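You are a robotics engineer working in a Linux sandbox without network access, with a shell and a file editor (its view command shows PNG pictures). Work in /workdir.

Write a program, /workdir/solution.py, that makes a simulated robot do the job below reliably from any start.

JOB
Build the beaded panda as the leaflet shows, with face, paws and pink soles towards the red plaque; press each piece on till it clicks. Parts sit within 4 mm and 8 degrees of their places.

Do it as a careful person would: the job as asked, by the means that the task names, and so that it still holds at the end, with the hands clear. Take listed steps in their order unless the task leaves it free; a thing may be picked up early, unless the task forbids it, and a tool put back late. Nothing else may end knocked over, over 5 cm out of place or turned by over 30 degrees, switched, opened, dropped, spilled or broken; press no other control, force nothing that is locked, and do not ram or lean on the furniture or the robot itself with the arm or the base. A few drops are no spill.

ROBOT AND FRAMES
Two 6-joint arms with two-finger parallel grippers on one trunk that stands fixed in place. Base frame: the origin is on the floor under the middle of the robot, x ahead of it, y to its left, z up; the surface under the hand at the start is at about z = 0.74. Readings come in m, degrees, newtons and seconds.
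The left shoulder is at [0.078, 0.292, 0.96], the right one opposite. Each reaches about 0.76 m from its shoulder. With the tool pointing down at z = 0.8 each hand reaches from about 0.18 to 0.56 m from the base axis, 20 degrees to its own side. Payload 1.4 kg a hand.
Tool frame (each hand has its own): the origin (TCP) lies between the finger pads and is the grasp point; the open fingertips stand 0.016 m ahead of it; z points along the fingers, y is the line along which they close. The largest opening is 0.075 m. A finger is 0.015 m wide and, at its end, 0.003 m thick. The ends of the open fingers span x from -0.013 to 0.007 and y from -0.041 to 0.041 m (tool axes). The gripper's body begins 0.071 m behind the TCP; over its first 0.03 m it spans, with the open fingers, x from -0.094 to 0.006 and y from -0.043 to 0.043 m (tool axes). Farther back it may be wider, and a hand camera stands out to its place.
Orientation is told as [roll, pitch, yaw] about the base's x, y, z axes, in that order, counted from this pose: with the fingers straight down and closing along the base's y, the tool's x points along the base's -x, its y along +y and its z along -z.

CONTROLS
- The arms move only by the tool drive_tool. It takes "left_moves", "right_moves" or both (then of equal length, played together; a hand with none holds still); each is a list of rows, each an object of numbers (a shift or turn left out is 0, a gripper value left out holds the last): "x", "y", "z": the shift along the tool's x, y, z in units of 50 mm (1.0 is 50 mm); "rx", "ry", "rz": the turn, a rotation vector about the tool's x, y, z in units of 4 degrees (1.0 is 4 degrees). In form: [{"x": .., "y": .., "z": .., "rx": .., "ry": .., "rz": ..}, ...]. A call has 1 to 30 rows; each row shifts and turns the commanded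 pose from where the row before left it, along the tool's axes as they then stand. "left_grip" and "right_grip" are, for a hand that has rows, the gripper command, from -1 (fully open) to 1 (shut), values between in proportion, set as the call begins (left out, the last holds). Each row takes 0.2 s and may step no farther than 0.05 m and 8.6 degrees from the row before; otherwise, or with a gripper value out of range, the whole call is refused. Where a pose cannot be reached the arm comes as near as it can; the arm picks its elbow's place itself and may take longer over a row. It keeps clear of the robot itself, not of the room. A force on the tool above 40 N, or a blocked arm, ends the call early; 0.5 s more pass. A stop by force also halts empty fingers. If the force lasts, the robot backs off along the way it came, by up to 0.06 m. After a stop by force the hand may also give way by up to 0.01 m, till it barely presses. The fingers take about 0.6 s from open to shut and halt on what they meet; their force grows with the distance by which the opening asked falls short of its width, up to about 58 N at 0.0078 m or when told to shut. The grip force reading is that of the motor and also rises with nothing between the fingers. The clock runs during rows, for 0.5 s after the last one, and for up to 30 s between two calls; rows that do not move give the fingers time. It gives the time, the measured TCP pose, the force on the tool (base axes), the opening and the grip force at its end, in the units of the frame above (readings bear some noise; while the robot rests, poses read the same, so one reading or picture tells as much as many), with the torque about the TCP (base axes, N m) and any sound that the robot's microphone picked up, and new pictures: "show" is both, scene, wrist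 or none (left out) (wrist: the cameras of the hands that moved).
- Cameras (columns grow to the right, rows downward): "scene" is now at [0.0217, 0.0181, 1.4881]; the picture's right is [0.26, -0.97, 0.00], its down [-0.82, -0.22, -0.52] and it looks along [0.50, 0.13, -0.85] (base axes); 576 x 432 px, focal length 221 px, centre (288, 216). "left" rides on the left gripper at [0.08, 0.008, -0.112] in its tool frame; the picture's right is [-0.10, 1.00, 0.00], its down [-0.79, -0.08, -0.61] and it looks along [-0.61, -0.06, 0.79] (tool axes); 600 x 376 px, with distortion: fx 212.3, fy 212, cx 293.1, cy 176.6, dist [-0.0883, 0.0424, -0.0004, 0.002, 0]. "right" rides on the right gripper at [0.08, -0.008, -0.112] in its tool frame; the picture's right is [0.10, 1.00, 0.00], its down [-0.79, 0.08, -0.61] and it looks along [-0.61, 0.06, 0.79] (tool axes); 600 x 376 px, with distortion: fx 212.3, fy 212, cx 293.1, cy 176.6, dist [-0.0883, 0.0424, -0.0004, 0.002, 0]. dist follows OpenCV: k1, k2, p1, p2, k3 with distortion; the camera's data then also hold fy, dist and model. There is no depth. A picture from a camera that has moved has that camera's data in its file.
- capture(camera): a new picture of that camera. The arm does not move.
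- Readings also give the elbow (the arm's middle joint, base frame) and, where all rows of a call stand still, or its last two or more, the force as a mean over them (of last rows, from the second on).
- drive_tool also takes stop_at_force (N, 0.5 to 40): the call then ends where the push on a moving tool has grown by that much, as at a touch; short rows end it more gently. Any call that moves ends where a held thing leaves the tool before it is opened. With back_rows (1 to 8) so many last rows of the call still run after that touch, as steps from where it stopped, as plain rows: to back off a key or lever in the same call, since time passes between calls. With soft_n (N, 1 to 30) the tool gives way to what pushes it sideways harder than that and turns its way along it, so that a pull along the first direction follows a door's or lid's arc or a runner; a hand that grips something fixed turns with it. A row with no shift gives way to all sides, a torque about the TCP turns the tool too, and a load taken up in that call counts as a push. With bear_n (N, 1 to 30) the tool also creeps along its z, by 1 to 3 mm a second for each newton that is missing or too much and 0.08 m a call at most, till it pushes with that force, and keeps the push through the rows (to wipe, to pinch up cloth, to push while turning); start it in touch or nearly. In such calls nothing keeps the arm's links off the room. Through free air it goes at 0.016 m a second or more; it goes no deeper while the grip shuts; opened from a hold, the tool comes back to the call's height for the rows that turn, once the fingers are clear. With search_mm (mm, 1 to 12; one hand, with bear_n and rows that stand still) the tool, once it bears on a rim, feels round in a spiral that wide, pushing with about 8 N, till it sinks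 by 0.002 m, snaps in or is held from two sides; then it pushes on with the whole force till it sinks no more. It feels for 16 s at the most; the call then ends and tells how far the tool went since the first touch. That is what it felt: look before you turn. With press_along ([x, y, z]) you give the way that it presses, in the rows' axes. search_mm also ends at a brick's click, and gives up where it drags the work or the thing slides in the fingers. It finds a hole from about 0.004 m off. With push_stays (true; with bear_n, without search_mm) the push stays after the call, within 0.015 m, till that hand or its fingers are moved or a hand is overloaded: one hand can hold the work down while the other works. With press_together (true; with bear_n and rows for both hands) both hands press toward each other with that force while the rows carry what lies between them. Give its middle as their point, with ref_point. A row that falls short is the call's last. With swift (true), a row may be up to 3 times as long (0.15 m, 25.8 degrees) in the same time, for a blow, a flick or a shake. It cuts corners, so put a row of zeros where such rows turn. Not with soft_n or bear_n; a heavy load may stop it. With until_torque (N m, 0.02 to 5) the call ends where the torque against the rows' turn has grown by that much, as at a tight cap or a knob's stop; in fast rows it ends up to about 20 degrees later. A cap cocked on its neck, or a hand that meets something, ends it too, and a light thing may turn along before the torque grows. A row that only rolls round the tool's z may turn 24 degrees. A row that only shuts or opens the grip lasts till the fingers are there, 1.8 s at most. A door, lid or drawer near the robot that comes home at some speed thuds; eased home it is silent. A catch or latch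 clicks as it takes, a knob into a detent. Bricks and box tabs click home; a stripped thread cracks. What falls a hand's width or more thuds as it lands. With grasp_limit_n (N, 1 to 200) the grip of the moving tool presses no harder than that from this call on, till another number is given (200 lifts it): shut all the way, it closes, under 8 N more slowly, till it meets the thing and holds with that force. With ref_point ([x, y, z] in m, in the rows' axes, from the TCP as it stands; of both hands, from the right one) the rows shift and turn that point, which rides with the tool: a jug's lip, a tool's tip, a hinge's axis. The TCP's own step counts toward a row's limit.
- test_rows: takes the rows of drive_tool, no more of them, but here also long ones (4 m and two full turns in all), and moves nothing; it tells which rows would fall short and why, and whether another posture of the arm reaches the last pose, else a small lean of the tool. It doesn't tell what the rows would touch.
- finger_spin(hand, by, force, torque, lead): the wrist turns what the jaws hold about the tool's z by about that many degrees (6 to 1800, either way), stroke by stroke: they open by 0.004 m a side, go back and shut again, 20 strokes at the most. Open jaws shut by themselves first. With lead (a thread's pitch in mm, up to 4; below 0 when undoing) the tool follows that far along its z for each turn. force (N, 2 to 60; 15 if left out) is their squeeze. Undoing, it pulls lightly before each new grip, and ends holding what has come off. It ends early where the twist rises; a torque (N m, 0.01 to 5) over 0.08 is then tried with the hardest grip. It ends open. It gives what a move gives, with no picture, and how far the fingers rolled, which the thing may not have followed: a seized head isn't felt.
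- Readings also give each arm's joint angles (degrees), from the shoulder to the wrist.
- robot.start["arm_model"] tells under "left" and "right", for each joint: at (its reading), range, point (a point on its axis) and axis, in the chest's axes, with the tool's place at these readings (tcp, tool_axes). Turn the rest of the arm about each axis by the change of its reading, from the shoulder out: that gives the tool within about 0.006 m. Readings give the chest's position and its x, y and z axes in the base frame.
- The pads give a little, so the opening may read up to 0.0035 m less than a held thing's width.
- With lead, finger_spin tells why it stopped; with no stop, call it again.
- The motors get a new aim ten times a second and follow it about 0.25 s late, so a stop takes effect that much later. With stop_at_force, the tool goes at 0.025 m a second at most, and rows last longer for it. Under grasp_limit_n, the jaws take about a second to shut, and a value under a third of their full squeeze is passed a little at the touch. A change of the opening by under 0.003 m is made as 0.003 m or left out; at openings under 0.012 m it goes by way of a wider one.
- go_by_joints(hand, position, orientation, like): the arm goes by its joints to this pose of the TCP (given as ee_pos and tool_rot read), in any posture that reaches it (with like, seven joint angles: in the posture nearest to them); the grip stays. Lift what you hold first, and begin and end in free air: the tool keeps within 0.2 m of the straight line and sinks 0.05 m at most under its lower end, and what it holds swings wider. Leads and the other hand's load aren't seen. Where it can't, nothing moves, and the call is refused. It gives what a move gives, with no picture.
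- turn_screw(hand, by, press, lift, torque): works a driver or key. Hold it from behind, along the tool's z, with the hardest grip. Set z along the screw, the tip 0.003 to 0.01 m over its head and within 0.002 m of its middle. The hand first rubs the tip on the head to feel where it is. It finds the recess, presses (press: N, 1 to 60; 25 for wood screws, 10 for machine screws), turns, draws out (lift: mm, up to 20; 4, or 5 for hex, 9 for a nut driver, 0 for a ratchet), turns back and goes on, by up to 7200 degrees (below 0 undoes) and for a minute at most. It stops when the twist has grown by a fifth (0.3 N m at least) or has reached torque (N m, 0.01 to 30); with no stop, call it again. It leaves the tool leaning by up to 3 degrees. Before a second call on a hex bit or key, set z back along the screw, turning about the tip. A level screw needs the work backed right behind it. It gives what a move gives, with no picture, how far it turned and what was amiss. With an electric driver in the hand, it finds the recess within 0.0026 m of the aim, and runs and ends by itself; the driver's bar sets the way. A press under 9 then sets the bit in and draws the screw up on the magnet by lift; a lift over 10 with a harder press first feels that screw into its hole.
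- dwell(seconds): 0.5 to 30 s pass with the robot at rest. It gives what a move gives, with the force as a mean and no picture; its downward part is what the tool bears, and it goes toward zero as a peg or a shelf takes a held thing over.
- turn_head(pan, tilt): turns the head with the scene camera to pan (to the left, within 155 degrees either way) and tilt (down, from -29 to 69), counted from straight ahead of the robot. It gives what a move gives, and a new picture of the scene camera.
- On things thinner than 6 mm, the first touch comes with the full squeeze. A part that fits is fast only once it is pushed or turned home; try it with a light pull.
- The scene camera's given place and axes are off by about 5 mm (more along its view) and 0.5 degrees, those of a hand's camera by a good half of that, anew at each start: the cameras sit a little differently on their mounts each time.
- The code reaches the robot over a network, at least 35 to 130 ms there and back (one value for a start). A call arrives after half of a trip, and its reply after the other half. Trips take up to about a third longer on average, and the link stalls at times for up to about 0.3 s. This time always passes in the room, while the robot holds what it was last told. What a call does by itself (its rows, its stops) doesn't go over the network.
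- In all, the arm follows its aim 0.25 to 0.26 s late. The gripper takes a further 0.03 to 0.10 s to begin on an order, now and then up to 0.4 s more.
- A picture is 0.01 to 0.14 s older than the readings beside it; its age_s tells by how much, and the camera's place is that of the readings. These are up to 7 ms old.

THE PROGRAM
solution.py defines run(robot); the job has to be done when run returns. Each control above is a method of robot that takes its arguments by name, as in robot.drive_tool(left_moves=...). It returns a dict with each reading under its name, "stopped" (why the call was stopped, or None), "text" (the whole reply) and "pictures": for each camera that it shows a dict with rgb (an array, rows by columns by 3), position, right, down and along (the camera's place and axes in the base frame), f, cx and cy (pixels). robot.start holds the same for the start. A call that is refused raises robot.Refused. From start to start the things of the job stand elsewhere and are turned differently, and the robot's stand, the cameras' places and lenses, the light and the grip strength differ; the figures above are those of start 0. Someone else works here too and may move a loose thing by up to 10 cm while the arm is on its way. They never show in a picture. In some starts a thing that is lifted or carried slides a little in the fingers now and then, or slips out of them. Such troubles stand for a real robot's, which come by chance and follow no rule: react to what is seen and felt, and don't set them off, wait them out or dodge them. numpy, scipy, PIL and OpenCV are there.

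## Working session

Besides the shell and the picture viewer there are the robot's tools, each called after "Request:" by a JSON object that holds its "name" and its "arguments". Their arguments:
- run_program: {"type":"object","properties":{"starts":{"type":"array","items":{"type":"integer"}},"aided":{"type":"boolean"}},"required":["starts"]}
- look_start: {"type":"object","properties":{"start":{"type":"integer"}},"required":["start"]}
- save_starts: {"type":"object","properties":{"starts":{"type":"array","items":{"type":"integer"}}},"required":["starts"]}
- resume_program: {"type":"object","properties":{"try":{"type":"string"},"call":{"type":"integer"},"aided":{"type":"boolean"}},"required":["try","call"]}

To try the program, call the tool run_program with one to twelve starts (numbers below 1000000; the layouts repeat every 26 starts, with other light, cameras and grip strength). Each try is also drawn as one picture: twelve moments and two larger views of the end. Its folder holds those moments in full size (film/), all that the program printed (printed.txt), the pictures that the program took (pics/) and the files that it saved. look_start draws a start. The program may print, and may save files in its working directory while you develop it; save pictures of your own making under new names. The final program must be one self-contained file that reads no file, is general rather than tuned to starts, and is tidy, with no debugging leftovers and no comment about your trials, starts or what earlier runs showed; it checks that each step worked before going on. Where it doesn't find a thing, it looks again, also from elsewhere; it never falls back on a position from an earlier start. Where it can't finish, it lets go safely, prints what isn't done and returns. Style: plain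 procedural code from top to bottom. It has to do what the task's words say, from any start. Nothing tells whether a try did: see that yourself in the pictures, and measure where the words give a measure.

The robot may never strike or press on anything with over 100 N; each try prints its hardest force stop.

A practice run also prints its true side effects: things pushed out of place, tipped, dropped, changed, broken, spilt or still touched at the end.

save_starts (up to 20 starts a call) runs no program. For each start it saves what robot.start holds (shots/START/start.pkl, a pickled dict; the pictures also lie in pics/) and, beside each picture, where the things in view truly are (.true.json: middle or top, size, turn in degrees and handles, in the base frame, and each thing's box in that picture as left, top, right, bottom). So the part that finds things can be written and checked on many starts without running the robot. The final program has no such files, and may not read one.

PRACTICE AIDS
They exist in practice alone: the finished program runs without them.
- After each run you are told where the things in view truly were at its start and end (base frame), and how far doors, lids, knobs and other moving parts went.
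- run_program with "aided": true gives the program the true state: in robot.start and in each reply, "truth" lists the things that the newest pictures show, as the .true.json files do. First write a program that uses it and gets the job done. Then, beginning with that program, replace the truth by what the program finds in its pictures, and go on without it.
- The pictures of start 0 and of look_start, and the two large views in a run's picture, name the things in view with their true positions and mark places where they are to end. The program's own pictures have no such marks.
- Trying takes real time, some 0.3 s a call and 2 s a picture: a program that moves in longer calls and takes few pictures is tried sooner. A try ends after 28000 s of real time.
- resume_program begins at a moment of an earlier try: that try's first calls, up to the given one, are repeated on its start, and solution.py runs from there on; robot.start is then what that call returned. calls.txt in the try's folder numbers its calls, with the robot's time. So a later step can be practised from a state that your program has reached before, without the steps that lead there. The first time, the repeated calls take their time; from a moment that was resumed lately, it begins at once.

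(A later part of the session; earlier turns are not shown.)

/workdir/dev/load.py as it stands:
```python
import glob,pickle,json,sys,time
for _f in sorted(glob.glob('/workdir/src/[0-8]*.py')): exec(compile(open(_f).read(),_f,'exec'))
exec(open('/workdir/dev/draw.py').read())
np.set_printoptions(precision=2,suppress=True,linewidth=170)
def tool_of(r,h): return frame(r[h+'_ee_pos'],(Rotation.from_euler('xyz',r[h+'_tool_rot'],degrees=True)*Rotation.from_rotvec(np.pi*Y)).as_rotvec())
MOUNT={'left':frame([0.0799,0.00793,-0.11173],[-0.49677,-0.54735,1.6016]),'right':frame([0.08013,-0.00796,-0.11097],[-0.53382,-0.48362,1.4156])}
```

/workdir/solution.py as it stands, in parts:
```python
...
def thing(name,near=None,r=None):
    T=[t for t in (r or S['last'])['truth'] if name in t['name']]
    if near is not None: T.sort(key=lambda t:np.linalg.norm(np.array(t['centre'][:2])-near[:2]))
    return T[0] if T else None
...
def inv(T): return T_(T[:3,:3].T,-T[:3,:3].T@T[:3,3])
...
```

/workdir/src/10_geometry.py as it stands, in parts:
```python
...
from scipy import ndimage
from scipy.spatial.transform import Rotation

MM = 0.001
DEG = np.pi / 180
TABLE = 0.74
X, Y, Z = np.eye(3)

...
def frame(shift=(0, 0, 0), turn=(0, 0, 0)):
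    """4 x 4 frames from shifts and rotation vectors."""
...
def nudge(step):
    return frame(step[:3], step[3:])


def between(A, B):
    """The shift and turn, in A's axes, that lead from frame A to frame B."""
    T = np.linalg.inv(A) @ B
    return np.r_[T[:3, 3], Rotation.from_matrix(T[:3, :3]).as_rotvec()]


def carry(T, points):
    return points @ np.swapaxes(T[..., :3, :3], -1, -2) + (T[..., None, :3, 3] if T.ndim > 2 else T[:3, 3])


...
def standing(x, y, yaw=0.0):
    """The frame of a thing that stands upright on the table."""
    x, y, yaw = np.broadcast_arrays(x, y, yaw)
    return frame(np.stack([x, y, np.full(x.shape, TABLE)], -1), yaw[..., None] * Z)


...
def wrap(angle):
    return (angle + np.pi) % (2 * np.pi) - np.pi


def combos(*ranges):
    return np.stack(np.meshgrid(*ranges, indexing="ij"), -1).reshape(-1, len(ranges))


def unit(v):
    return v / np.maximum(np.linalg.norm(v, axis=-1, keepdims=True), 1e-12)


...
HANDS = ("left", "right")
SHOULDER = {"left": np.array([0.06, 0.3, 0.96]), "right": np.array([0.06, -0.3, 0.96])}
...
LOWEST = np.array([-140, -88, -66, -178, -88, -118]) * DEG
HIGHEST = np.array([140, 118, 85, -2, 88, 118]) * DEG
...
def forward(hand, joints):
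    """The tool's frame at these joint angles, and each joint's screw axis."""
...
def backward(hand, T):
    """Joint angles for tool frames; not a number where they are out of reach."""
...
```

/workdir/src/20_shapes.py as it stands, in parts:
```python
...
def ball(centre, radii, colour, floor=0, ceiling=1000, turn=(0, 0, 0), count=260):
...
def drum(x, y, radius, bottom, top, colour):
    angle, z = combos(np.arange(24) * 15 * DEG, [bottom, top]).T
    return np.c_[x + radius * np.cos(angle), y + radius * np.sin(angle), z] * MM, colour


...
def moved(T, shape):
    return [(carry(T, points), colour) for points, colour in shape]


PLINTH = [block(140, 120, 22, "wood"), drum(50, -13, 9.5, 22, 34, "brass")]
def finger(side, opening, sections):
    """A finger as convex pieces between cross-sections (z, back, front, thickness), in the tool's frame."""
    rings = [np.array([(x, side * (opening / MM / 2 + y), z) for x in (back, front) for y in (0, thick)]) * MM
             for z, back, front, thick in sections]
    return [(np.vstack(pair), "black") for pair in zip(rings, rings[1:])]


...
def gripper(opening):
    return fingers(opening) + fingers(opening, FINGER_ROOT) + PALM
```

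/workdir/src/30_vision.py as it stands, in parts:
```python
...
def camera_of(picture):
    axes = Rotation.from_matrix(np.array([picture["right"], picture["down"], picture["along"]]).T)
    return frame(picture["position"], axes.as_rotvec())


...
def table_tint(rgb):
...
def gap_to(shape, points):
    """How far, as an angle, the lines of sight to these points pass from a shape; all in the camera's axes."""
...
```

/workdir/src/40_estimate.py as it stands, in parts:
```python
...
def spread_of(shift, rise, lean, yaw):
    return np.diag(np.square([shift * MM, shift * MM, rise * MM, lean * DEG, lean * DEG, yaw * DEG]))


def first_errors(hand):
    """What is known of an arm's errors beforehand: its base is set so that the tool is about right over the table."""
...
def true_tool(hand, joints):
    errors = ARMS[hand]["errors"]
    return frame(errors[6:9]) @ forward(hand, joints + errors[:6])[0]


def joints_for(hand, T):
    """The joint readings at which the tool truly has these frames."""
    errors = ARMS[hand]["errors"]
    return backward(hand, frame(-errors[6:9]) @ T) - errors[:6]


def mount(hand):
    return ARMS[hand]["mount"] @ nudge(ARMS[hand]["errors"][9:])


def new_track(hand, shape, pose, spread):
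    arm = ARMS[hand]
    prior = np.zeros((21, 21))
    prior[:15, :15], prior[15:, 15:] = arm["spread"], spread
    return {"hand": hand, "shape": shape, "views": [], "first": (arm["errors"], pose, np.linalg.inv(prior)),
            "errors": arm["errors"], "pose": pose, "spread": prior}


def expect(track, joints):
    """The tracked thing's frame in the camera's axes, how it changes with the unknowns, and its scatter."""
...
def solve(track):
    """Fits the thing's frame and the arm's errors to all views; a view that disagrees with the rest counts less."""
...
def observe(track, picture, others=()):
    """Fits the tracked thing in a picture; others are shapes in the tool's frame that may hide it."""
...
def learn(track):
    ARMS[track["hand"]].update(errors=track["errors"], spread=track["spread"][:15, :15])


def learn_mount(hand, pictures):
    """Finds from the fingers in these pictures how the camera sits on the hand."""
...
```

```bash
cd /workdir/src; sed -i 's/^from scipy.spatial.transform import Rotation/from scipy.spatial import ConvexHull\nfrom scipy.spatial.transform import Rotation/' 10_geometry.py
cat >> 20_shapes.py <<'E'


def cloud(shape, spacing):
    """Points about this far apart all over a shape's surface."""
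    found = []
    for piece, _ in shape:
        hull = ConvexHull(piece)
        faces = piece[hull.simplices]
        area = np.linalg.norm(np.cross(faces[:, 1] - faces[:, 0], faces[:, 2] - faces[:, 0]), axis=1)
        chosen = faces[RANDOM.choice(len(faces), int(4 * hull.area / spacing ** 2), p=area / area.sum())]
        found += [piece, np.einsum("nk,nka->na", RANDOM.dirichlet([0.5] * 3, len(chosen)), chosen)]
    points = np.vstack(found)
    return points[np.unique(np.round(points / spacing).astype(int) @ [1, 1000, 1000000], return_index=True)[1]]


FINGER_SOLID = [(16, -12, 7, 3), (-11, -31, 8, 7), (-50, -68, 9, 22), (-71, -90, 9, 23)]
FINGER_POINTS = np.vstack([cloud(finger(1, 0, FINGER_SOLID[:2]), 4 * MM), cloud(finger(1, 0, FINGER_SOLID[1:]), 12 * MM)])
HAND_POINTS = cloud([(combos([-94, 8], [-46, 46], [-71, -101]) * MM, "black"),
                     drum(-44, 0, 36, -140, -101, "black"),
                     ball((-44, 0, -180), (58, 58, 62), "black", -1000, count=30),
                     (combos([0, 70], [-14, 14], [-115, -140]) * MM, "black"),
                     (combos([62, 108], [-26, 26], [-98, -142]) * MM, "black")], 16 * MM)


def hand_points(opening):
    one = FINGER_POINTS + opening / 2 * Y
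    return np.vstack([one, one * [1, -1, 1], HAND_POINTS])
E
sed -i 's/^X, Y, Z = np.eye(3)/X, Y, Z = np.eye(3)\nRANDOM = np.random.default_rng(0)/' 10_geometry.py
cat > 50_motion.py <<'E'


# ---------------------------------------------------------------- moving
# A stance is (x, y, z, heading, tilt): the fingers close along a level line and lean by tilt towards the heading.

WORLD = {}
OPEN = 0.075
CELL = 2 * MM
CORNER = np.array([0.0, -0.7])
GRID = (480, 750)
MARGINS = np.array([1, 2, 4, 7])


class Trouble(Exception):
    """A step went wrong and has to be begun again."""


def pose_of(stance):
    stance = np.asarray(stance, float)
    return frame(stance[..., :3], stance[..., 3:4] * Z) @ frame(turn=(np.pi - stance[..., 4:5]) * Y)


def stance_of(T):
    heading = np.arctan2(-T[0, 1], T[1, 1])
    return np.r_[T[:3, 3], heading, np.arctan2(T[0, 2] * np.cos(heading) + T[1, 2] * np.sin(heading), -T[2, 2])]


def raised(T, height):
    return frame(height * Z) @ T


def tool_reading(hand):
    reply = WORLD["reply"]
    turn = Rotation.from_euler("xyz", reply[hand + "_tool_rot"], degrees=True) * Rotation.from_rotvec(np.pi * Y)
    return frame(reply[hand + "_ee_pos"], turn.as_rotvec())


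def joints_now(hand):
    return backward(hand, tool_reading(hand))


def tool_now(hand):
    return true_tool(hand, joints_now(hand))


def opening_now(hand):
    return WORLD["reply"][hand + "_grip_width"]


def jump(hand, joints):
    """Moves through free air to these joint readings, and so makes the commanded pose known."""
    T = forward(hand, joints)[0]
    angles = Rotation.from_matrix(T[:3, :3] @ np.diag([-1, 1, -1])).as_euler("xyz", degrees=True)
    WORLD["reply"] = WORLD["robot"].go_by_joints(hand=hand, position=T[:3, 3].tolist(), orientation=angles.tolist())
    ARMS[hand].update(command=T, lag=np.zeros(6), goal=None)


def drive(hand, path, step=25 * MM, opening=None, show=False):
    """Leads the command through these joint readings in rows of at most this step. Gives a picture if asked to."""
    arm, rows = ARMS[hand], []
    if not np.isfinite(path).all():
        raise Trouble("a pose is out of reach")
    for joints in path:
        start = arm["command"]
        way = between(start, forward(hand, joints)[0])
        count = int(max(np.linalg.norm(way[:3]) / step, np.linalg.norm(way[3:]) / (8 * DEG))) + 1
        for k in range(1, count + 1):
            T = start @ nudge(way * k / count)
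            row = between(arm["command"], T) / np.repeat([50 * MM, 4 * DEG], 3)
            rows.append(dict(zip(("x", "y", "z", "rx", "ry", "rz"), row.tolist())))
            arm["command"] = T
    rows += [{}] * (3 if opening is not None else int(show))
    extra = {} if opening is None else {hand + "_grip": float(np.clip(1 - 2 * opening / OPEN, -1, 1))}
    WORLD["clicked"] = False
    for first in range(0, len(rows), 30):
        shown = "wrist" if show and first + 30 >= len(rows) else "none"
        reply = WORLD["reply"] = WORLD["robot"].drive_tool(**{hand + "_moves": rows[first:first + 30]}, show=shown, **extra)
        WORLD["clicked"] |= "snap" in str(reply.get("heard"))
        if reply["stopped"]:
            arm.update(command=tool_reading(hand), lag=np.zeros(6), goal=None, unsure=True)
            raise Trouble(reply["stopped"])
    if show:
        picture = reply["pictures"][hand]
        return dict(picture, table=table_tint(picture["rgb"][:260:3, ::3]), joints=joints_now(hand), opening=opening_now(hand))


def ease(hand, T, show=False):
    """A short move to a true tool frame. What the soft joints lagged behind the last one is made up for."""
    arm = ARMS[hand]
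    if arm["goal"] is not None:
        arm["lag"] = np.clip(arm["lag"] + 0.8 * (arm["goal"] - joints_now(hand)), -4 * DEG, 4 * DEG)
    arm["goal"] = joints_for(hand, T)
    return drive(hand, [arm["goal"] + arm["lag"]], step=6 * MM, show=show)


def cells(points):
    index = ((points[..., :2] - CORNER) / CELL).astype(int)
    return index[..., 0].clip(0, GRID[0] - 1), index[..., 1].clip(0, GRID[1] - 1)


def disc(radius):
    return (np.hypot(*np.mgrid[-radius:radius + 1, -radius:radius + 1]) < radius + 0.5).astype(np.uint8)


def relief(points, ground=TABLE):
    """Height maps of these points, widened by each of the margins."""
    heights = np.zeros(GRID, np.float32) + np.float32(ground)
    np.maximum.at(heights, cells(points), points[:, 2].astype(np.float32))
    heights = cv2.morphologyEx(heights, cv2.MORPH_CLOSE, disc(1))
    return np.array([cv2.dilate(heights, disc(margin)) for margin in MARGINS])


def clearance(T, points, maps):
    """For each frame, how many of the margins these points keep from everything below and beside them."""
    placed = carry(T.astype(np.float32), points.astype(np.float32))
    rows, columns = cells(placed)
    return sum(np.all(placed[..., 2] > heights[rows, columns], -1).astype(int) for heights in maps)


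def joint_room(hand, T):
    """How far the joints stay from their limits at these true tool frames."""
    joints = joints_for(hand, T)
    return np.nan_to_num(np.minimum(joints - LOWEST, HIGHEST - joints).min(-1), nan=-1)


def route(hand, start, goal, points, maps):
    """The shortest clear way between two stances, as a list of legs; it runs in arcs about the shoulder."""
    centre = SHOULDER[hand][:2]
    ends = np.array([start, goal])
    bearing = np.arctan2(*(ends[:, :2] - centre).T[::-1])
    ends = np.c_[np.hypot(*(ends[:, :2] - centre).T), bearing, ends[:, 2], wrap(ends[:, 3] - bearing), ends[:, 4]]
    plans = [ends]
    for height, pull, bow in combos([0, 20, 45, 70, 100, 140, 180], [0, 40, 90, 160], [0, -90, 90]) * MM:
        turns = ends.copy()
        turns[:, 2] = np.maximum(ends[:, 2], ends[:, 2].min() + height)
        turns[:, 0] = np.minimum(ends[:, 0], ends[:, 0].max() - pull)
        middle = [turns.mean(0) + [bow, 0, 0, 0, 0]] if bow else []
        plans.append(np.array([ends[0], turns[0], *middle, turns[1], ends[1]]))
    scale = np.array([1, 0.45, 1.5, 0.1, 0.15])
    plans.sort(key=lambda plan: np.linalg.norm(np.diff(plan, axis=0) * scale, axis=1).sum())
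    best = (0, None)
    for plan in plans:
        legs = [np.linspace(a, b, int(np.linalg.norm((b - a) * scale) / (12 * MM)) + 2)[1:]
                for a, b in zip(plan, plan[1:]) if np.any(a != b) or len(plan) == 2]
        legs = [pose_of(np.c_[centre + leg[:, :1] * np.c_[np.cos(leg[:, 1]), np.sin(leg[:, 1])], leg[:, 2], leg[:, 3] + leg[:, 1], leg[:, 4]])
                for leg in legs]
        if not legs or joint_room(hand, np.concatenate(legs)).min() < 1 * DEG:
            continue
        poses = np.concatenate(legs)
        # The hand may be nearer to things at the two ends than on the way.
        from_end = np.minimum(np.arange(len(poses)), np.arange(len(poses))[::-1])
        kept = clearance(raised(poses, -np.minimum(from_end, 3)[:, None] * 4 * MM), points, maps)
        score = (kept + np.maximum(2 - from_end, 0) * (kept > 0)).min()
        if score > best[0]:
            best = (score, legs)
        if score >= len(MARGINS):
            break
    return best[1] if best[0] >= 2 else None


def travel(hand, T, maps, load=np.zeros((0, 3)), opening=None, show=False):
    """Moves by a clear way to a true tool frame; load is what the hand holds, as points in the tool's frame."""
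    arm = ARMS[hand]
    points = np.vstack([hand_points(opening_now(hand)), hand_points(opening or opening_now(hand)), load])
    legs = route(hand, stance_of(tool_now(hand)), stance_of(T), points, maps)
    if legs is None:
        raise Trouble("no clear way for the " + hand + " hand")
    path = [joints for leg in legs for joints in joints_for(hand, np.concatenate([leg[:-1][::-2][::-1], leg[-1:], leg[-1:]]))]
    arm.update(lag=np.zeros(6), goal=joints_for(hand, T))
    return drive(hand, path[:-1] + [arm["goal"]], step=35 * MM, opening=opening, show=show)


def parked(hand):
    side = np.sign(SHOULDER[hand][1])
    return pose_of([0.23, 0.47 * side, 1.0, 45 * DEG * side, 12 * DEG])


def next_viewpoint(track, maps, distance, load=np.zeros((0, 3))):
    """A tool frame from which the camera, about this far off, would learn most about the tracked thing."""
    hand, count = track["hand"], 2500
    marks = cloud(track["shape"], 4 * MM)
    marks = marks[RANDOM.choice(len(marks), 14)]
    centre = carry(track["pose"], marks.mean(0))
    bearing = np.arctan2(*(centre - SHOULDER[hand])[1::-1])
    sight = unit(np.c_[RANDOM.uniform(-0.45, 0.45, count), RANDOM.uniform(-0.5, -0.05, count), np.ones(count)])
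    ahead = carry(mount(hand), sight * distance * RANDOM.uniform(1, 1.9, (count, 1)))
    poses = pose_of(np.c_[np.zeros((count, 3)), bearing + RANDOM.uniform(-2.1, 2.1, count), RANDOM.uniform(0, 45 * DEG, count)])
    poses[:, :3, 3] = centre - np.einsum("nab,nb->na", poses[:, :3, :3], ahead)
    poses = poses[joint_room(hand, poses) > 6 * DEG][:500]
    doubt = min(3 * np.sqrt(track["spread"][3, 3]) * 0.2, 30 * MM)
    poses = poses[clearance(raised(poses, -18 * MM - doubt), np.vstack([hand_points(OPEN), load]), maps[-1:]) > 0][:120]
    hiding = moved(np.linalg.inv(mount(hand)), gripper(opening_now(hand) if len(load) else OPEN))
    best = (-np.inf, None)
    for T in poses:
        joints = joints_for(hand, T)
        M, change, scatter = expect(track, joints)
        seen = carry(M, marks)
        eye, spots = (T @ mount(hand))[:3, 3], carry(track["pose"], marks)
        lines = spots[:, None] + unit(eye - spots)[:, None] * np.arange(20, 120, 6)[:, None] * MM
        free = np.all(lines[..., 2] > maps[0][cells(lines)] - 3 * MM, 1) | (spots[:, 2] < maps[0][cells(spots)] - 1 * MM)
        free &= (gap_to(hiding, seen) > 0.03) & (np.abs(seen[:, 0]) < 1.1 * seen[:, 2]) & (seen[:, 1] > -0.75 * seen[:, 2])
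        flat = [carry(M @ nudge(step), marks[free]) for step in np.vstack([np.zeros(6), np.eye(6) * 1e-6])]
        flat = np.array([(p[:, :2] / p[:, 2:]).ravel() for p in flat])
        known = (flat[1:] - flat[0]) @ (flat[1:] - flat[0]).T * (120 / 1e-6) ** 2
        gain = np.linalg.slogdet(np.eye(6) + known @ (change @ track["spread"] @ change.T + scatter))[1]
        gain -= np.linalg.slogdet(np.eye(6) + known @ scatter)[1]
        gain += 8 * free.mean() - 0.4 * np.abs(joints - joints_now(hand)).max() - 2 * np.hypot(*unit(eye - centre)[:2]) ** 2
        best = max(best, (gain, T), key=lambda pair: pair[0])
    if best[1] is None:
        raise Trouble("no place to look from")
    return best[1]
E
cat > /workdir/dev/aid.py <<'E'

import pickle,time
np.set_printoptions(precision=2,suppress=True,linewidth=170)
OUT=open('out.txt','w')
def log(*a):
    print('%6.1f'%WORLD['reply']['clock'],*a,file=OUT); OUT.flush()
TRUTH={}
def note_truth(r):
    for t in r.get('truth',[]):
        k=[k for k in TRUTH if k[0]==t['name'] and np.linalg.norm(np.array(TRUTH[k]['centre'])-t['centre'])<0.02]
        TRUTH[k[0] if k else (t['name'],len(TRUTH))]=t
def true_shape(t,pad=2):
    s=np.array(t['size'])*1e3
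    if 'leaflet' in t['name']:
        sh=[(np.array([[x,y,z] for x in(-210,210) for y,z in((-96,0),(96,0),(96,265),(-96,30))])*MM,'white')]
    else: sh=[(combos([-s[0]/2-pad,s[0]/2+pad],[-s[1]/2-pad,s[1]/2+pad],[0,(t['foot_top_z'][1]-TABLE)*1e3])*MM,'wood' if 'plinth' in t['name'] else 'black')]
    return moved(standing(*t['centre'][:2],t['yaw']*DEG),sh)
def start_up(robot):
    WORLD.update(robot=robot,reply=robot.start)
    for h in HANDS:
        ARMS[h]=dict(first_errors(h),mount=np.linalg.inv(tool_reading(h))@camera_of(robot.start['pictures'][h]))
    for h in HANDS: jump(h,joints_for(h,parked(h)))
E
cat > /tmp/e1.py <<'E'
def run(robot):
    start_up(robot); D=dict(scene=[],views=[],mount={h:ARMS[h]['mount'] for h in HANDS})
    for pan,tilt in ((10,57),(10,69),(10,45)):
        r=robot.turn_head(pan=pan,tilt=tilt); note_truth(r); D['scene'].append((r['pictures']['scene'],r['truth']))
    note_truth(robot.start)
    things=list(TRUTH.values()); log([t['name'] for t in things])
    pts={id(t):cloud(true_shape(t),2*MM) for t in things}
    maps=relief(np.vstack(list(pts.values())))
    pl=[t for t in things if 'plinth' in t['name']][0]
    for h in HANDS:
        tr=new_track(h,PLINTH,standing(*pl['centre'][:2],pl['yaw']*DEG),spread_of(0.5,0.2,0.05,0.5)); pics=[]
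        for i in range(9):
            t0=time.time(); T=next_viewpoint(tr,maps,0.18); t1=time.time()
            P=travel(h,T,maps,show=True); pics.append(P); v=observe(tr,P)
            if v['match']>0.5: tr['views'].append(v); solve(tr); learn(tr)
            log(h,i,stance_of(T)*[1e3,1e3,1e3,57.3,57.3],'match %.2f'%v['match'],v['points'],'dq',tr['errors'][:6]/DEG,'%.1f %.1f'%(t1-t0,time.time()-t1))
            D['views'].append((h,pl,P))
        ARMS[h].update(first_errors(h)); learn_mount(h,pics)
        tr2=new_track(h,PLINTH,tr['first'][1],spread_of(0.5,0.2,0.05,0.5)); tr2['views']=tr['views']; solve(tr2); learn(tr2)
        log('cal',tr2['errors'][:6]/DEG,tr2['errors'][6:]*1e3,[round(v['strain']) for v in tr2['views']])
        for t in things:
            if not any(k in t['name'] for k in ('panda','bamboo')) or t is pl: continue
            c=np.array(t['centre'])
            if min(HANDS,key=lambda k:np.linalg.norm((SHOULDER[k]-c)[:2]))!=h: continue
            s=np.array(t['size'])*500
            tr=new_track(h,[ball((0,0,s[2]),s,'black')],standing(*c[:2],t['yaw']*DEG),spread_of(5,5,5,5))
            m2=relief(np.vstack([p for k,p in pts.items()]))
            for i in range(7 if any(k in t['name'] for k in('head','yoke','foot','sprig')) else 4):
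                try:
                    T=next_viewpoint(tr,m2,0.13 if 'stalk' not in t['name'] else 0.2); P=travel(h,T,maps,show=True)
                except Trouble as e: log(t['name'],e); continue
                M=expect(tr,P['joints'])[0]; Hh=np.c_[np.eye(3)[:2]@M[:3,:3],np.zeros((2,3))]*3000
                tr['views'].append(dict(frame=M,rows=np.r_[Hh,np.zeros((4,6))],values=np.zeros(6),joints=P['joints'])); solve(tr)
                D['views'].append((h,t,P))
            log(t['name'],'done')
        for w in (0.055,0.02,0.075):
            D['views'].append((h,None,drive(h,[joints_now(h)],opening=w,show=True)))
        travel(h,parked(h),maps)
    pickle.dump(D,open('D.pkl','wb'))
E
cd /workdir; cat src/[0-8]*.py dev/aid.py /tmp/e1.py > solution.py; python3 -c "
import time;t=time.time()
exec(open('dev/load.py').read()); print(len(hand_points(0.07)),len(FINGER_POINTS),time.time()-t)"
```

```text
915 257 0.3728170394897461
```

Request:
{"name": "run_program", "arguments": {"starts": [19], "aided": true}}

```text
start 19: the program crashed; ended at 114 s after 41 calls; force stops 0; side effects: none; picture: runs/015_start19/film.png
truly, at the start (base frame, m): panda plinth middle [0.404, 0.217, 0.757], turned -87.0 degrees; panda body middle [0.547, 0.267, 0.769], turned -173.0 degrees; panda shoulder yoke middle [0.308, 0.042, 0.753], turned -77.0 degrees; panda head middle [0.509, 0.04, 0.765], turned -91.0 degrees; panda ear middle [0.285, 0.137, 0.749], turned -115.0 degrees; panda foot middle [0.474, 0.36, 0.751], turned -109.0 degrees; panda ear middle [0.437, 0.002, 0.749], turned 41.0 degrees; panda foot middle [0.367, 0.108, 0.751], turned 108.0 degrees; panda tail middle [0.518, 0.137, 0.749], turned -89.0 degrees; bamboo stalk middle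 [0.43, -0.092, 0.808], turned -69.0 degrees; bamboo sprig middle [0.217, 0.067, 0.753], turned -166.0 degrees; sample sign middle [0.615, 0.448, 0.757], turned -84.0 degrees; stalk holder middle [0.43, -0.092, 0.755], turned -69.0 degrees; leaflet middle [0.722, 0.058, 0.873], turned -89.0 degrees
truly, at the end (base frame, m): panda plinth middle [0.404, 0.217, 0.757], turned -87.0 degrees; panda body middle [0.547, 0.267, 0.769], turned -173.0 degrees; panda shoulder yoke middle [0.308, 0.042, 0.753], turned -77.0 degrees; panda head middle [0.504, 0.051, 0.765], turned -98.0 degrees; panda ear middle [0.285, 0.137, 0.749], turned -115.0 degrees; panda ear middle [0.395, 0.032, 0.749], turned 14.0 degrees; panda foot middle [0.367, 0.108, 0.751], turned 108.0 degrees; bamboo stalk middle [0.55, 0.001, 0.808], turned -79.0 degrees; bamboo sprig middle [0.217, 0.067, 0.753], turned -166.0 degrees; stalk holder middle [0.546, -0.002, 0.755], turned -64.0 degrees; leaflet middle [0.722, 0.058, 0.873], turned -89.0 degrees
Traceback (most recent call last):
  File "solution.py", line 730, in run
    travel(h,parked(h),maps)
    ~~~~~~^^^^^^^^^^^^^^^^^^
  File "solution.py", line 626, in travel
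    raise Trouble("no clear way for the " + hand + " hand")
<run_path>.Trouble: no clear way for the left hand
```

```bash
cd /workdir; cat runs/015_start19/out.txt | cut -c1-250; head -12 runs/015_start19/calls.txt | cut -c1-260
```

```text
   2.5 ['panda plinth', 'panda body', 'panda shoulder yoke', 'panda head', 'panda ear', 'panda foot', 'panda ear', 'panda foot', 'panda tail', 'bamboo stalk', 'bamboo sprig', 'sample sign', 'stalk holder', 'leaflet']
  11.8 left 0 [382.32 277.93 839.53  31.61  20.59] match 0.88 120 dq [-0.05 -0.11 -0.1  -3.39 -0.45  0.17] 0.2 6.3
  16.4 left 1 [448.47 236.03 821.73 -78.65  22.39] match 0.81 114 dq [-0.05  0.09 -0.1  -3.75 -0.51  0.24] 0.1 5.7
  19.6 left 2 [ 465.81  170.63  861.24 -121.35    6.04] match 0.97 95 dq [ 0.03  0.18  0.01 -3.86 -0.61  0.14] 0.2 4.4
  22.6 left 3 [399.06 244.15 963.8  -98.18   4.67] match 1.00 78 dq [ 0.42  0.32 -0.11 -3.75 -0.83 -0.4 ] 0.2 3.8
  28.8 left 4 [392.63 127.52 917.57  21.98   0.81] match 0.96 78 dq [ 0.27  0.3  -0.2  -3.56 -0.89 -0.19] 0.1 6.5
  32.7 left 5 [384.43 329.67 936.3    1.35   5.64] match 1.00 86 dq [ 0.17  0.32  0.03 -3.69 -1.06 -0.04] 0.2 4.4
  36.5 left 6 [430.98 197.2  825.6   65.12   2.39] match 0.82 121 dq [ 0.22  0.24 -0.02 -3.61 -1.05 -0.03] 0.2 4.4
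  39.7 left 7 [399.87 167.6  828.39  20.75  34.04] match 0.92 124 dq [ 0.21  0.11  0.18 -3.59 -1.13 -0.03] 0.1 3.7
  42.1 left 8 [383.52 237.57 853.    45.81   3.23] match 0.96 115 dq [ 0.22  0.09  0.2  -3.59 -1.17 -0.05] 0.2 3.0
  42.1 cal [ 0.28 -0.02  0.32 -3.71 -1.26 -0.09] [-12.86   2.32   4.84  -1.81  -0.72   3.44  -4.03   1.04   3.07] [2, 4, 1, 3, 1, 2, 1, 3, 1]
  52.6 panda body done
  76.5 panda shoulder yoke done
 102.5 panda head done
 102.5 panda ear no clear way for the left hand
 102.5 panda ear no clear way for the left hand
 102.5 panda ear no clear way for the left hand
 102.5 panda ear no clear way for the left hand
 102.5 panda ear done
 102.5 panda foot no clear way for the left hand
 102.5 panda foot no clear way for the left hand
 102.5 panda foot no clear way for the left hand
 102.5 panda foot no clear way for the left hand
 102.5 panda foot no clear way for the left hand
 102.5 panda foot no clear way for the left hand
 102.5 panda foot no clear way for the left hand
 102.5 panda foot done
 102.5 panda ear no clear way for the left hand
 102.5 panda ear no clear way for the left hand
 102.5 panda ear no clear way for the left hand
 102.5 panda ear no clear way for the left hand
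 102.5 panda ear done
 102.5 panda foot no clear way for the left hand
 102.5 panda foot no clear way for the left hand
 102.5 panda foot no clear way for the left hand
 102.5 panda foot no clear way for the left hand
 102.5 panda foot no clear way for the left hand
 102.5 panda foot no clear way for the left hand
 102.5 panda foot no clear way for the left hand
 102.5 panda foot done
 102.5 panda tail no clear way for the left hand
 102.5 panda tail no clear way for the left hand
 102.5 panda tail no clear way for the left hand
 102.5 panda tail no clear way for the left hand
 102.5 panda tail done
 102.5 bamboo sprig no clear way for the left hand
 102.5 bamboo sprig no clear way for the left hand
 102.5 bamboo sprig no clear way for the left hand
 102.5 bamboo sprig no clear way for the left hand
 102.5 bamboo sprig no clear way for the left hand
 102.5 bamboo sprig no clear way for the left hand
 102.5 bamboo sprig no clear way for the left hand
 102.5 bamboo sprig done
1 1.4 s go_by_joints
2 2.5 s go_by_joints
3 3.7 s turn_head
4 4.9 s turn_head
5 6.3 s turn_head
6 11.8 s drive_tool
7 16.4 s drive_tool
8 19.6 s drive_tool
9 22.6 s drive_tool
10 28.8 s drive_tool
11 32.7 s drive_tool
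12 36.5 s drive_tool
```

View /workdir/runs/015_start19/film.png

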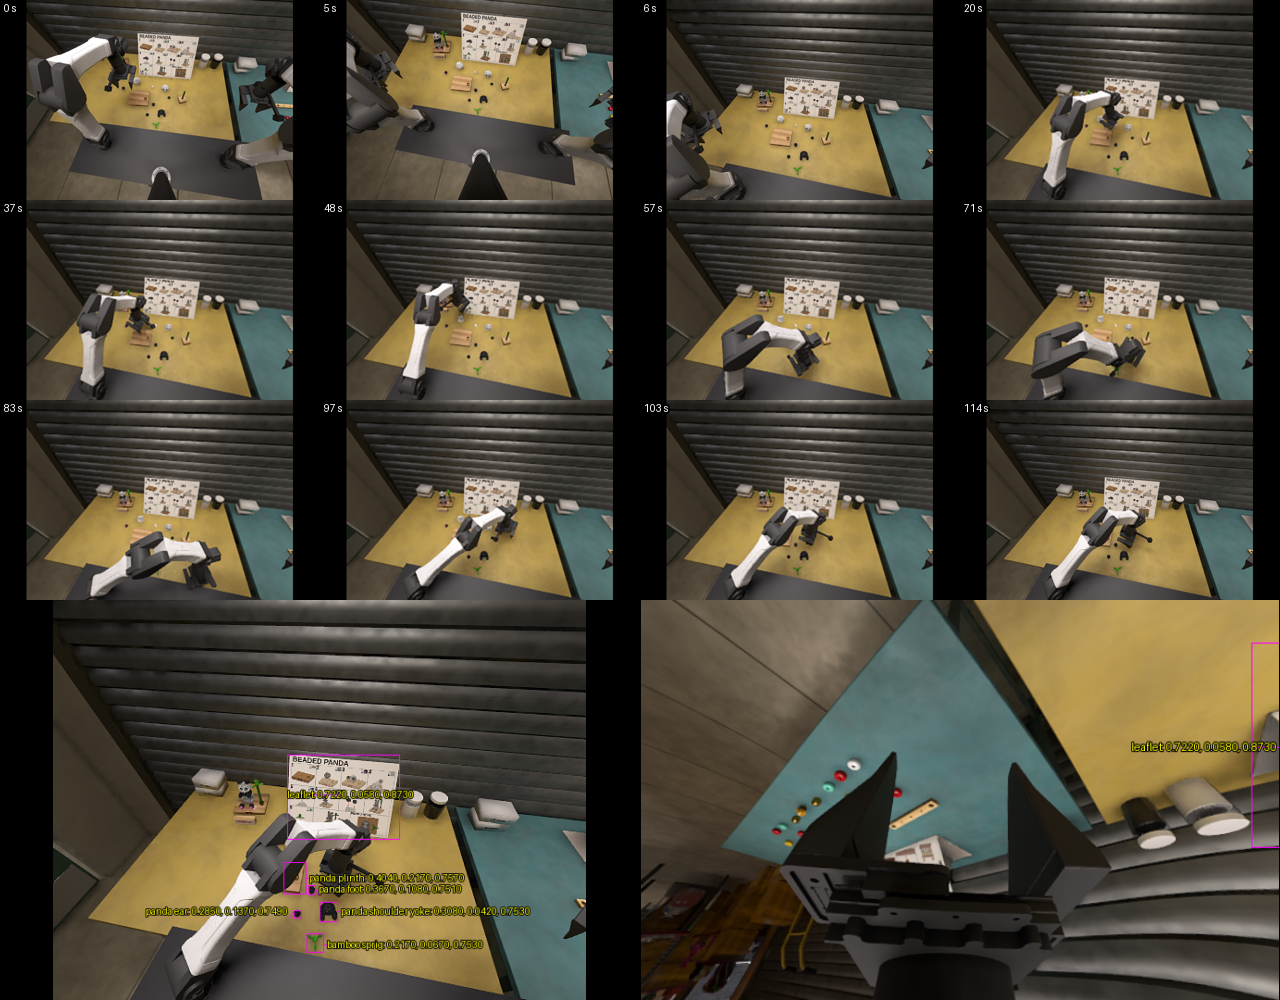

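```bash
cd /workdir; cat >> dev/aid.py <<'E'
_drive=drive
def drive(hand,path,*a,**k):
    try: return _drive(hand,path,*a,**k)
    finally:
        r=WORLD['reply']; d=between(ARMS[hand]['command'],tool_reading(hand))
        ex=[l for l in r['text'].split('\n') if not any(l.startswith(k) for k in ('left_','right_','chest','head','left joints','right joints','clock','pictures'))]
        if ex or np.linalg.norm(d[:3])>VERBOSE: log('   drive',hand,len(path),'off',d[:3]*1e3,d[3:]/DEG,'q',r[hand+'_joint angles'],'F',r[hand+'_ft_force'],ex)
VERBOSE=0.015
E
sed -i "s/for i in range(9):/for i in range(9):/; s/^def run(robot):/VERBOSE=0\ndef run(robot):/" /tmp/e1.py; cat src/[0-8]*.py dev/aid.py /tmp/e1.py | sed "s/            log(t\['name'\],'done')/            log(t['name'],'done')\n            if 'yoke' in t['name']: return/" > solution.py
```

```text
(no output)
```

Request:
{"name": "run_program", "arguments": {"starts": [19], "aided": true}}

```text
start 19: the program ran to its end; ended at 76 s after 25 calls; force stops 0; side effects: none; picture: runs/016_start19/film.png
truly, at the start (base frame, m): panda plinth middle [0.404, 0.217, 0.757], turned -87.0 degrees; panda body middle [0.547, 0.267, 0.769], turned -173.0 degrees; panda shoulder yoke middle [0.308, 0.042, 0.753], turned -77.0 degrees; panda head middle [0.509, 0.04, 0.765], turned -91.0 degrees; panda ear middle [0.285, 0.137, 0.749], turned -115.0 degrees; panda foot middle [0.474, 0.36, 0.751], turned -109.0 degrees; panda ear middle [0.437, 0.002, 0.749], turned 41.0 degrees; panda foot middle [0.367, 0.108, 0.751], turned 108.0 degrees; panda tail middle [0.518, 0.137, 0.749], turned -89.0 degrees; bamboo stalk middle [0.43, -0.092, 0.808], turned -69.0 degrees; bamboo sprig middle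 [0.217, 0.067, 0.753], turned -166.0 degrees; sample sign middle [0.615, 0.448, 0.757], turned -84.0 degrees; stalk holder middle [0.43, -0.092, 0.755], turned -69.0 degrees; leaflet middle [0.722, 0.058, 0.873], turned -89.0 degrees
truly, at the end (base frame, m): panda plinth middle [0.404, 0.217, 0.757], turned -87.0 degrees; panda body middle [0.547, 0.267, 0.769], turned -173.0 degrees; panda shoulder yoke middle [0.308, 0.042, 0.753], turned -77.0 degrees; panda head middle [0.509, 0.04, 0.765], turned -91.0 degrees; panda ear middle [0.285, 0.137, 0.749], turned -115.0 degrees; panda ear middle [0.437, 0.002, 0.749], turned 41.0 degrees; panda foot middle [0.367, 0.108, 0.751], turned 108.0 degrees; panda tail middle [0.518, 0.137, 0.749], turned -89.0 degrees; bamboo stalk middle [0.43, -0.092, 0.808], turned -69.0 degrees; bamboo sprig middle [0.217, 0.067, 0.753], turned -166.0 degrees; stalk holder middle [0.43, -0.092, 0.755], turned -69.0 degrees; leaflet middle [0.722, 0.058, 0.873], turned -89.0 degrees
```

```bash
cd /workdir; grep drive runs/016_start19/out.txt | cut -c1-330
```

```text
  11.7    drive left 21 off [-0.43  0.61 -2.47] [ 0.1  -0.01  0.  ] q [5.7, 11.7, 0.0, 124.3, 27.3, 102.2, 35.4] F [0.0, 0.1, 0.6] []
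  16.3    drive left 10 off [-0.46 -0.34 -1.74] [-0.47 -0.06 -0.12] q [6.2, 33.0, 0.0, 98.3, 44.6, 69.3, -70.8] F [-0.3, -0.3, 1.0] []
  19.5    drive left 7 off [-0.34 -0.37 -0.7 ] [-0.24 -0.11 -0.26] q [20.4, 40.2, 0.0, 76.8, 67.6, 84.3, -100.9] F [-0.1, 1.2, 0.5] []
  22.5    drive left 10 off [-1.36  0.38  1.91] [ 0.36 -0.15  0.3 ] q [14.2, 19.7, 0.0, 85.4, 78.4, 85.8, -84.5] F [-0.3, -0.6, -0.9] []
  28.7    drive left 14 off [-0.11  0.86 -0.17] [-0.3   0.07 -0.06] q [22.4, 33.2, 0.0, 76.0, 73.9, 91.5, 44.4] F [0.1, -0.2, 0.4] []
  32.6    drive left 14 off [-1.04 -0.84  1.69] [-0.25  0.27 -0.33] q [-4.1, 20.3, 0.0, 90.8, 67.0, 90.8, -2.6] F [0.2, 0.4, 0.2] []
  36.4    drive left 14 off [-1.58  0.96 -0.38] [-0.11  0.03  0.  ] q [10.0, 36.3, 0.0, 92.2, 54.3, 93.4, 74.9] F [0.0, -0.3, -0.1] []
  39.6    drive left 7 off [1.39 0.11 1.73] [-0.05  0.46 -0.04] q [27.2, 19.5, 0.0, 121.8, 18.0, 115.3, 42.6] F [0.4, 0.1, 0.6] []
  42.0    drive left 7 off [-0.8  -0.31  0.02] [-0.09 -0.35  0.22] q [6.6, 25.0, 0.0, 103.6, 52.6, 94.0, 51.9] F [-0.4, -0.4, 0.7] []
  45.7    drive left 12 off [ 1.4  -1.58  2.26] [-0.04  0.82  0.14] q [3.6, 69.0, 0.0, 29.6, 71.8, 89.5, -7.6] F [3.4, 0.5, -0.5] []
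  48.1    drive left 5 off [-1.54  0.07  0.16] [-0.22 -0.04 -0.14] q [1.6, 62.0, 0.0, 42.6, 62.8, 76.9, -41.0] F [-0.1, -0.3, -0.1] []
  49.9    drive left 4 off [ 0.12 -0.54  0.3 ] [ 0.09  0.03 -0.27] q [7.6, 63.6, 0.0, 37.9, 73.0, 82.3, -43.8] F [0.3, -0.5, -0.5] []
  52.5    drive left 5 off [0.07 1.16 2.02] [-0.04 -0.06 -0.34] q [9.9, 60.5, 0.0, 46.4, 75.9, 86.7, -81.6] F [-0.3, -0.7, -0.2] []
  57.0    drive left 18 off [ 2.14 -0.34  1.66] [ 0.34  0.18 -0.39] q [50.0, 24.3, 0.0, 115.8, 43.5, 78.2, -88.5] F [1.0, -0.7, 0.2] []
  61.2    drive left 9 off [-0.34 -1.54 -0.23] [0.13 0.14 0.34] q [40.8, 26.9, 0.0, 115.0, 15.1, 87.0, -8.5] F [-0.3, 0.2, 0.4] []
  65.4    drive left 9 off [-0.73  0.8  -0.97] [0.06 0.24 0.03] q [54.1, 44.2, 0.0, 86.2, 55.8, 129.0, 94.8] F [0.0, 1.4, 0.2] []
  69.2    drive left 8 off [ 1.91 -0.67  1.87] [-0.22  0.65  0.03] q [44.0, 20.7, 0.0, 135.7, -15.0, 92.5, 1.2] F [0.7, 0.2, -0.1] []
  70.8    drive left 6 off [-4.82 15.04  7.65] [ 1.73 -0.89  2.75] q [55.6, 20.3, 0.0, 131.3, -5.2, 106.9, 18.9] F [1.3, 0.8, -1.2] ["left hand out of reach, approached as far as the arm can: row 4 (row 4: the arm would meet the robot's body; short by 0.006 m and 1.0 degrees)"]
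  72.4    drive left 8 off [ 20.05 -60.17   1.04] [30.77 -4.82 42.63] q [52.2, 19.8, 0.0, 131.9, -0.3, 115.3, 31.3] F [1.1, -0.4, -0.2] ["left hand out of reach, approached as far as the arm can: row 4 (row 4: the arm would meet the robot's body; short by 0.008 m and 5.0 degrees)"]
  76.2    drive left 6 off [ 25.14 -72.02 -12.7 ] [36.34 -4.07 37.12] q [53.4, 22.1, 0.0, 135.9, -15.5, 116.3, 25.8] F [-0.5, 0.9, 0.0] []
```

```bash
cd /workdir; cat > /tmp/e2.py <<'E'
def run(robot):
    start_up(robot); h='left'; res=[]
    base=ARMS[h]['command']
    def test(T):
        w=between(base,T); r=robot.test_rows(left_moves=[dict(zip(('x','y','z','rx','ry','rz'),(w/np.repeat([.05,4*DEG],3)).tolist()))])
        return r
    jump(h,joints_for(h,pose_of([0.38,0.1,0.9,-0.5,0.2]))); base=ARMS[h]['command']
    t0=time.time()
    for i in range(260):
        for k in range(1000):
            s=np.array([RANDOM.uniform(0.16,0.36),RANDOM.uniform(-0.1,0.55),RANDOM.uniform(0.76,0.92),0,RANDOM.uniform(0,45*DEG)])
            s[3]=np.arctan2(s[1]-0.3,s[0]-0.06)+RANDOM.uniform(-1.9,1.9)
            if joint_room(h,pose_of(s))>4*DEG and carry(pose_of(s),hand_points(0.07))[:,0].min()<0.2: break
        r=test(pose_of(s)); res.append((s,r['text']))
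        if i<2: log(list(r.keys()),r)
    log(time.time()-t0)
    pickle.dump(res,open('R.pkl','wb'))
E
cat src/[0-8]*.py dev/aid.py /tmp/e2.py > solution.py
```

```text
(no output)
```

Request:
{"name": "run_program", "arguments": {"starts": [19], "aided": true}}

```text
start 19: the program ran to its end; ended at 29 s after 263 calls; force stops 0; side effects: none; picture: runs/017_start19/film.png
truly, at the start (base frame, m): panda plinth middle [0.404, 0.217, 0.757], turned -87.0 degrees; panda body middle [0.547, 0.267, 0.769], turned -173.0 degrees; panda shoulder yoke middle [0.308, 0.042, 0.753], turned -77.0 degrees; panda head middle [0.509, 0.04, 0.765], turned -91.0 degrees; panda ear middle [0.285, 0.137, 0.749], turned -115.0 degrees; panda foot middle [0.474, 0.36, 0.751], turned -109.0 degrees; panda ear middle [0.437, 0.002, 0.749], turned 41.0 degrees; panda foot middle [0.367, 0.108, 0.751], turned 108.0 degrees; panda tail middle [0.518, 0.137, 0.749], turned -89.0 degrees; bamboo stalk middle [0.43, -0.092, 0.808], turned -69.0 degrees; bamboo sprig middle [0.217, 0.067, 0.753], turned -166.0 degrees; sample sign middle [0.615, 0.448, 0.757], turned -84.0 degrees; stalk holder middle [0.43, -0.092, 0.755], turned -69.0 degrees; leaflet middle [0.722, 0.058, 0.873], turned -89.0 degrees
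truly, at the end (base frame, m): panda plinth middle [0.404, 0.217, 0.757], turned -87.0 degrees; panda body middle [0.547, 0.267, 0.769], turned -173.0 degrees; panda shoulder yoke middle [0.308, 0.042, 0.753], turned -77.0 degrees; panda head middle [0.509, 0.04, 0.765], turned -91.0 degrees; panda ear middle [0.285, 0.137, 0.749], turned -115.0 degrees; panda foot middle [0.474, 0.36, 0.751], turned -109.0 degrees; panda ear middle [0.437, 0.002, 0.749], turned 41.0 degrees; panda foot middle [0.367, 0.108, 0.751], turned 108.0 degrees; bamboo stalk middle [0.43, -0.092, 0.808], turned -69.0 degrees; bamboo sprig middle [0.217, 0.067, 0.753], turned -166.0 degrees; stalk holder middle [0.43, -0.092, 0.755], turned -69.0 degrees; leaflet middle [0.722, 0.058, 0.873], turned -89.0 degrees
```

```bash
cd /workdir; cut -c1-700 runs/017_start19/out.txt; cat > /tmp/a.py <<'E'
exec(open('dev/load.py').read())
import re,collections
R=pickle.load(open('runs/017_start19/R.pkl','rb'))
print(collections.Counter(re.sub(r'[\d.]+','#',t)[:230] for s,t in R).most_common(8))
E
python3 /tmp/a.py
```

```text
   4.2 ['stopped', 'text', 'every row is in reach', 'truth', 'pictures'] {'stopped': None, 'text': 'every row is in reach', 'every row is in reach': '', 'truth': [{'name': 'panda plinth', 'centre': [0.404, 0.217, 0.757], 'size': [0.14, 0.12, 0.034], 'yaw': -87.0, 'tilt': 0, 'foot_top_z': [0.74, 0.774]}, {'name': 'panda body', 'centre': [0.547, 0.267, 0.769], 'size': [0.056, 0.056, 0.058], 'yaw': -173.0, 'tilt': 0, 'foot_top_z': [0.74, 0.798]}, {'name': 'panda shoulder yoke', 'centre': [0.308, 0.042, 0.753], 'size': [0.057, 0.059, 0.027], 'yaw': -77.0, 'tilt': 0, 'foot_top_z': [0.74, 0.767]}, {'name': 'panda head', 'centre': [0.509, 0.04, 0.765], 'size': [0.054, 0.053, 0.05], 'yaw':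 -91.0, 't
   4.2 ['stopped', 'text', 'every row is in reach', 'truth', 'pictures'] {'stopped': None, 'text': 'every row is in reach', 'every row is in reach': '', 'truth': [{'name': 'panda plinth', 'centre': [0.404, 0.217, 0.757], 'size': [0.14, 0.12, 0.034], 'yaw': -87.0, 'tilt': 0, 'foot_top_z': [0.74, 0.774]}, {'name': 'panda body', 'centre': [0.547, 0.267, 0.769], 'size': [0.056, 0.056, 0.058], 'yaw': -173.0, 'tilt': 0, 'foot_top_z': [0.74, 0.798]}, {'name': 'panda shoulder yoke', 'centre': [0.308, 0.042, 0.753], 'size': [0.057, 0.059, 0.027], 'yaw': -77.0, 'tilt': 0, 'foot_top_z': [0.74, 0.767]}, {'name': 'panda head', 'centre': [0.509, 0.04, 0.765], 'size': [0.054, 0.053, 0.05], 'yaw': -91.0, 't
   4.2 63.137033462524414
[('every row is in reach', 177), ("left hand would fall short: row # (row #: the arm would meet the robot's body; short by # m and # degrees; no clear posture reaches the last pose from here)", 27), ("left hand would fall short: row # (row #: the arm would meet the robot's body; short by # m and # degrees; no clear posture reaches the last pose from here; it does with the tool turned by [-#, #, -#] degrees about the base axes)", 17), ("left hand would fall short: row # (row #: the arm would meet the robot's body; short by # m and # degrees; no clear posture reaches the last pose from here; it does with the tool turned by [-#, #, #] degrees about the base axes)", 13), ("left hand would fall short: row # (row #: the arm would meet the robot's body; short by # m and # degrees; no clear posture reaches the last pose from here; it does with the tool turned by [#, #, #] degrees about the base axes)", 9), ("left hand would fall short: row # (row #: the arm would meet the robot's body; short by # m and # degrees; another posture of the arm reaches the last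 pose)", 5), ("left hand would fall short: row # (row #: the arm would meet the robot's body; short by # m and # degrees; no clear posture reaches the last pose from here; it does with the tool turned by [#, #, -#] degrees about the base axes)", 5), ("left hand would fall short: row # (row #: the arm would meet the robot's body; short by # m and # degrees; no clear posture reaches the last pose from here; it does with the tool turned by [-#, -#, -#] degrees about the base axes)", 3)]
```

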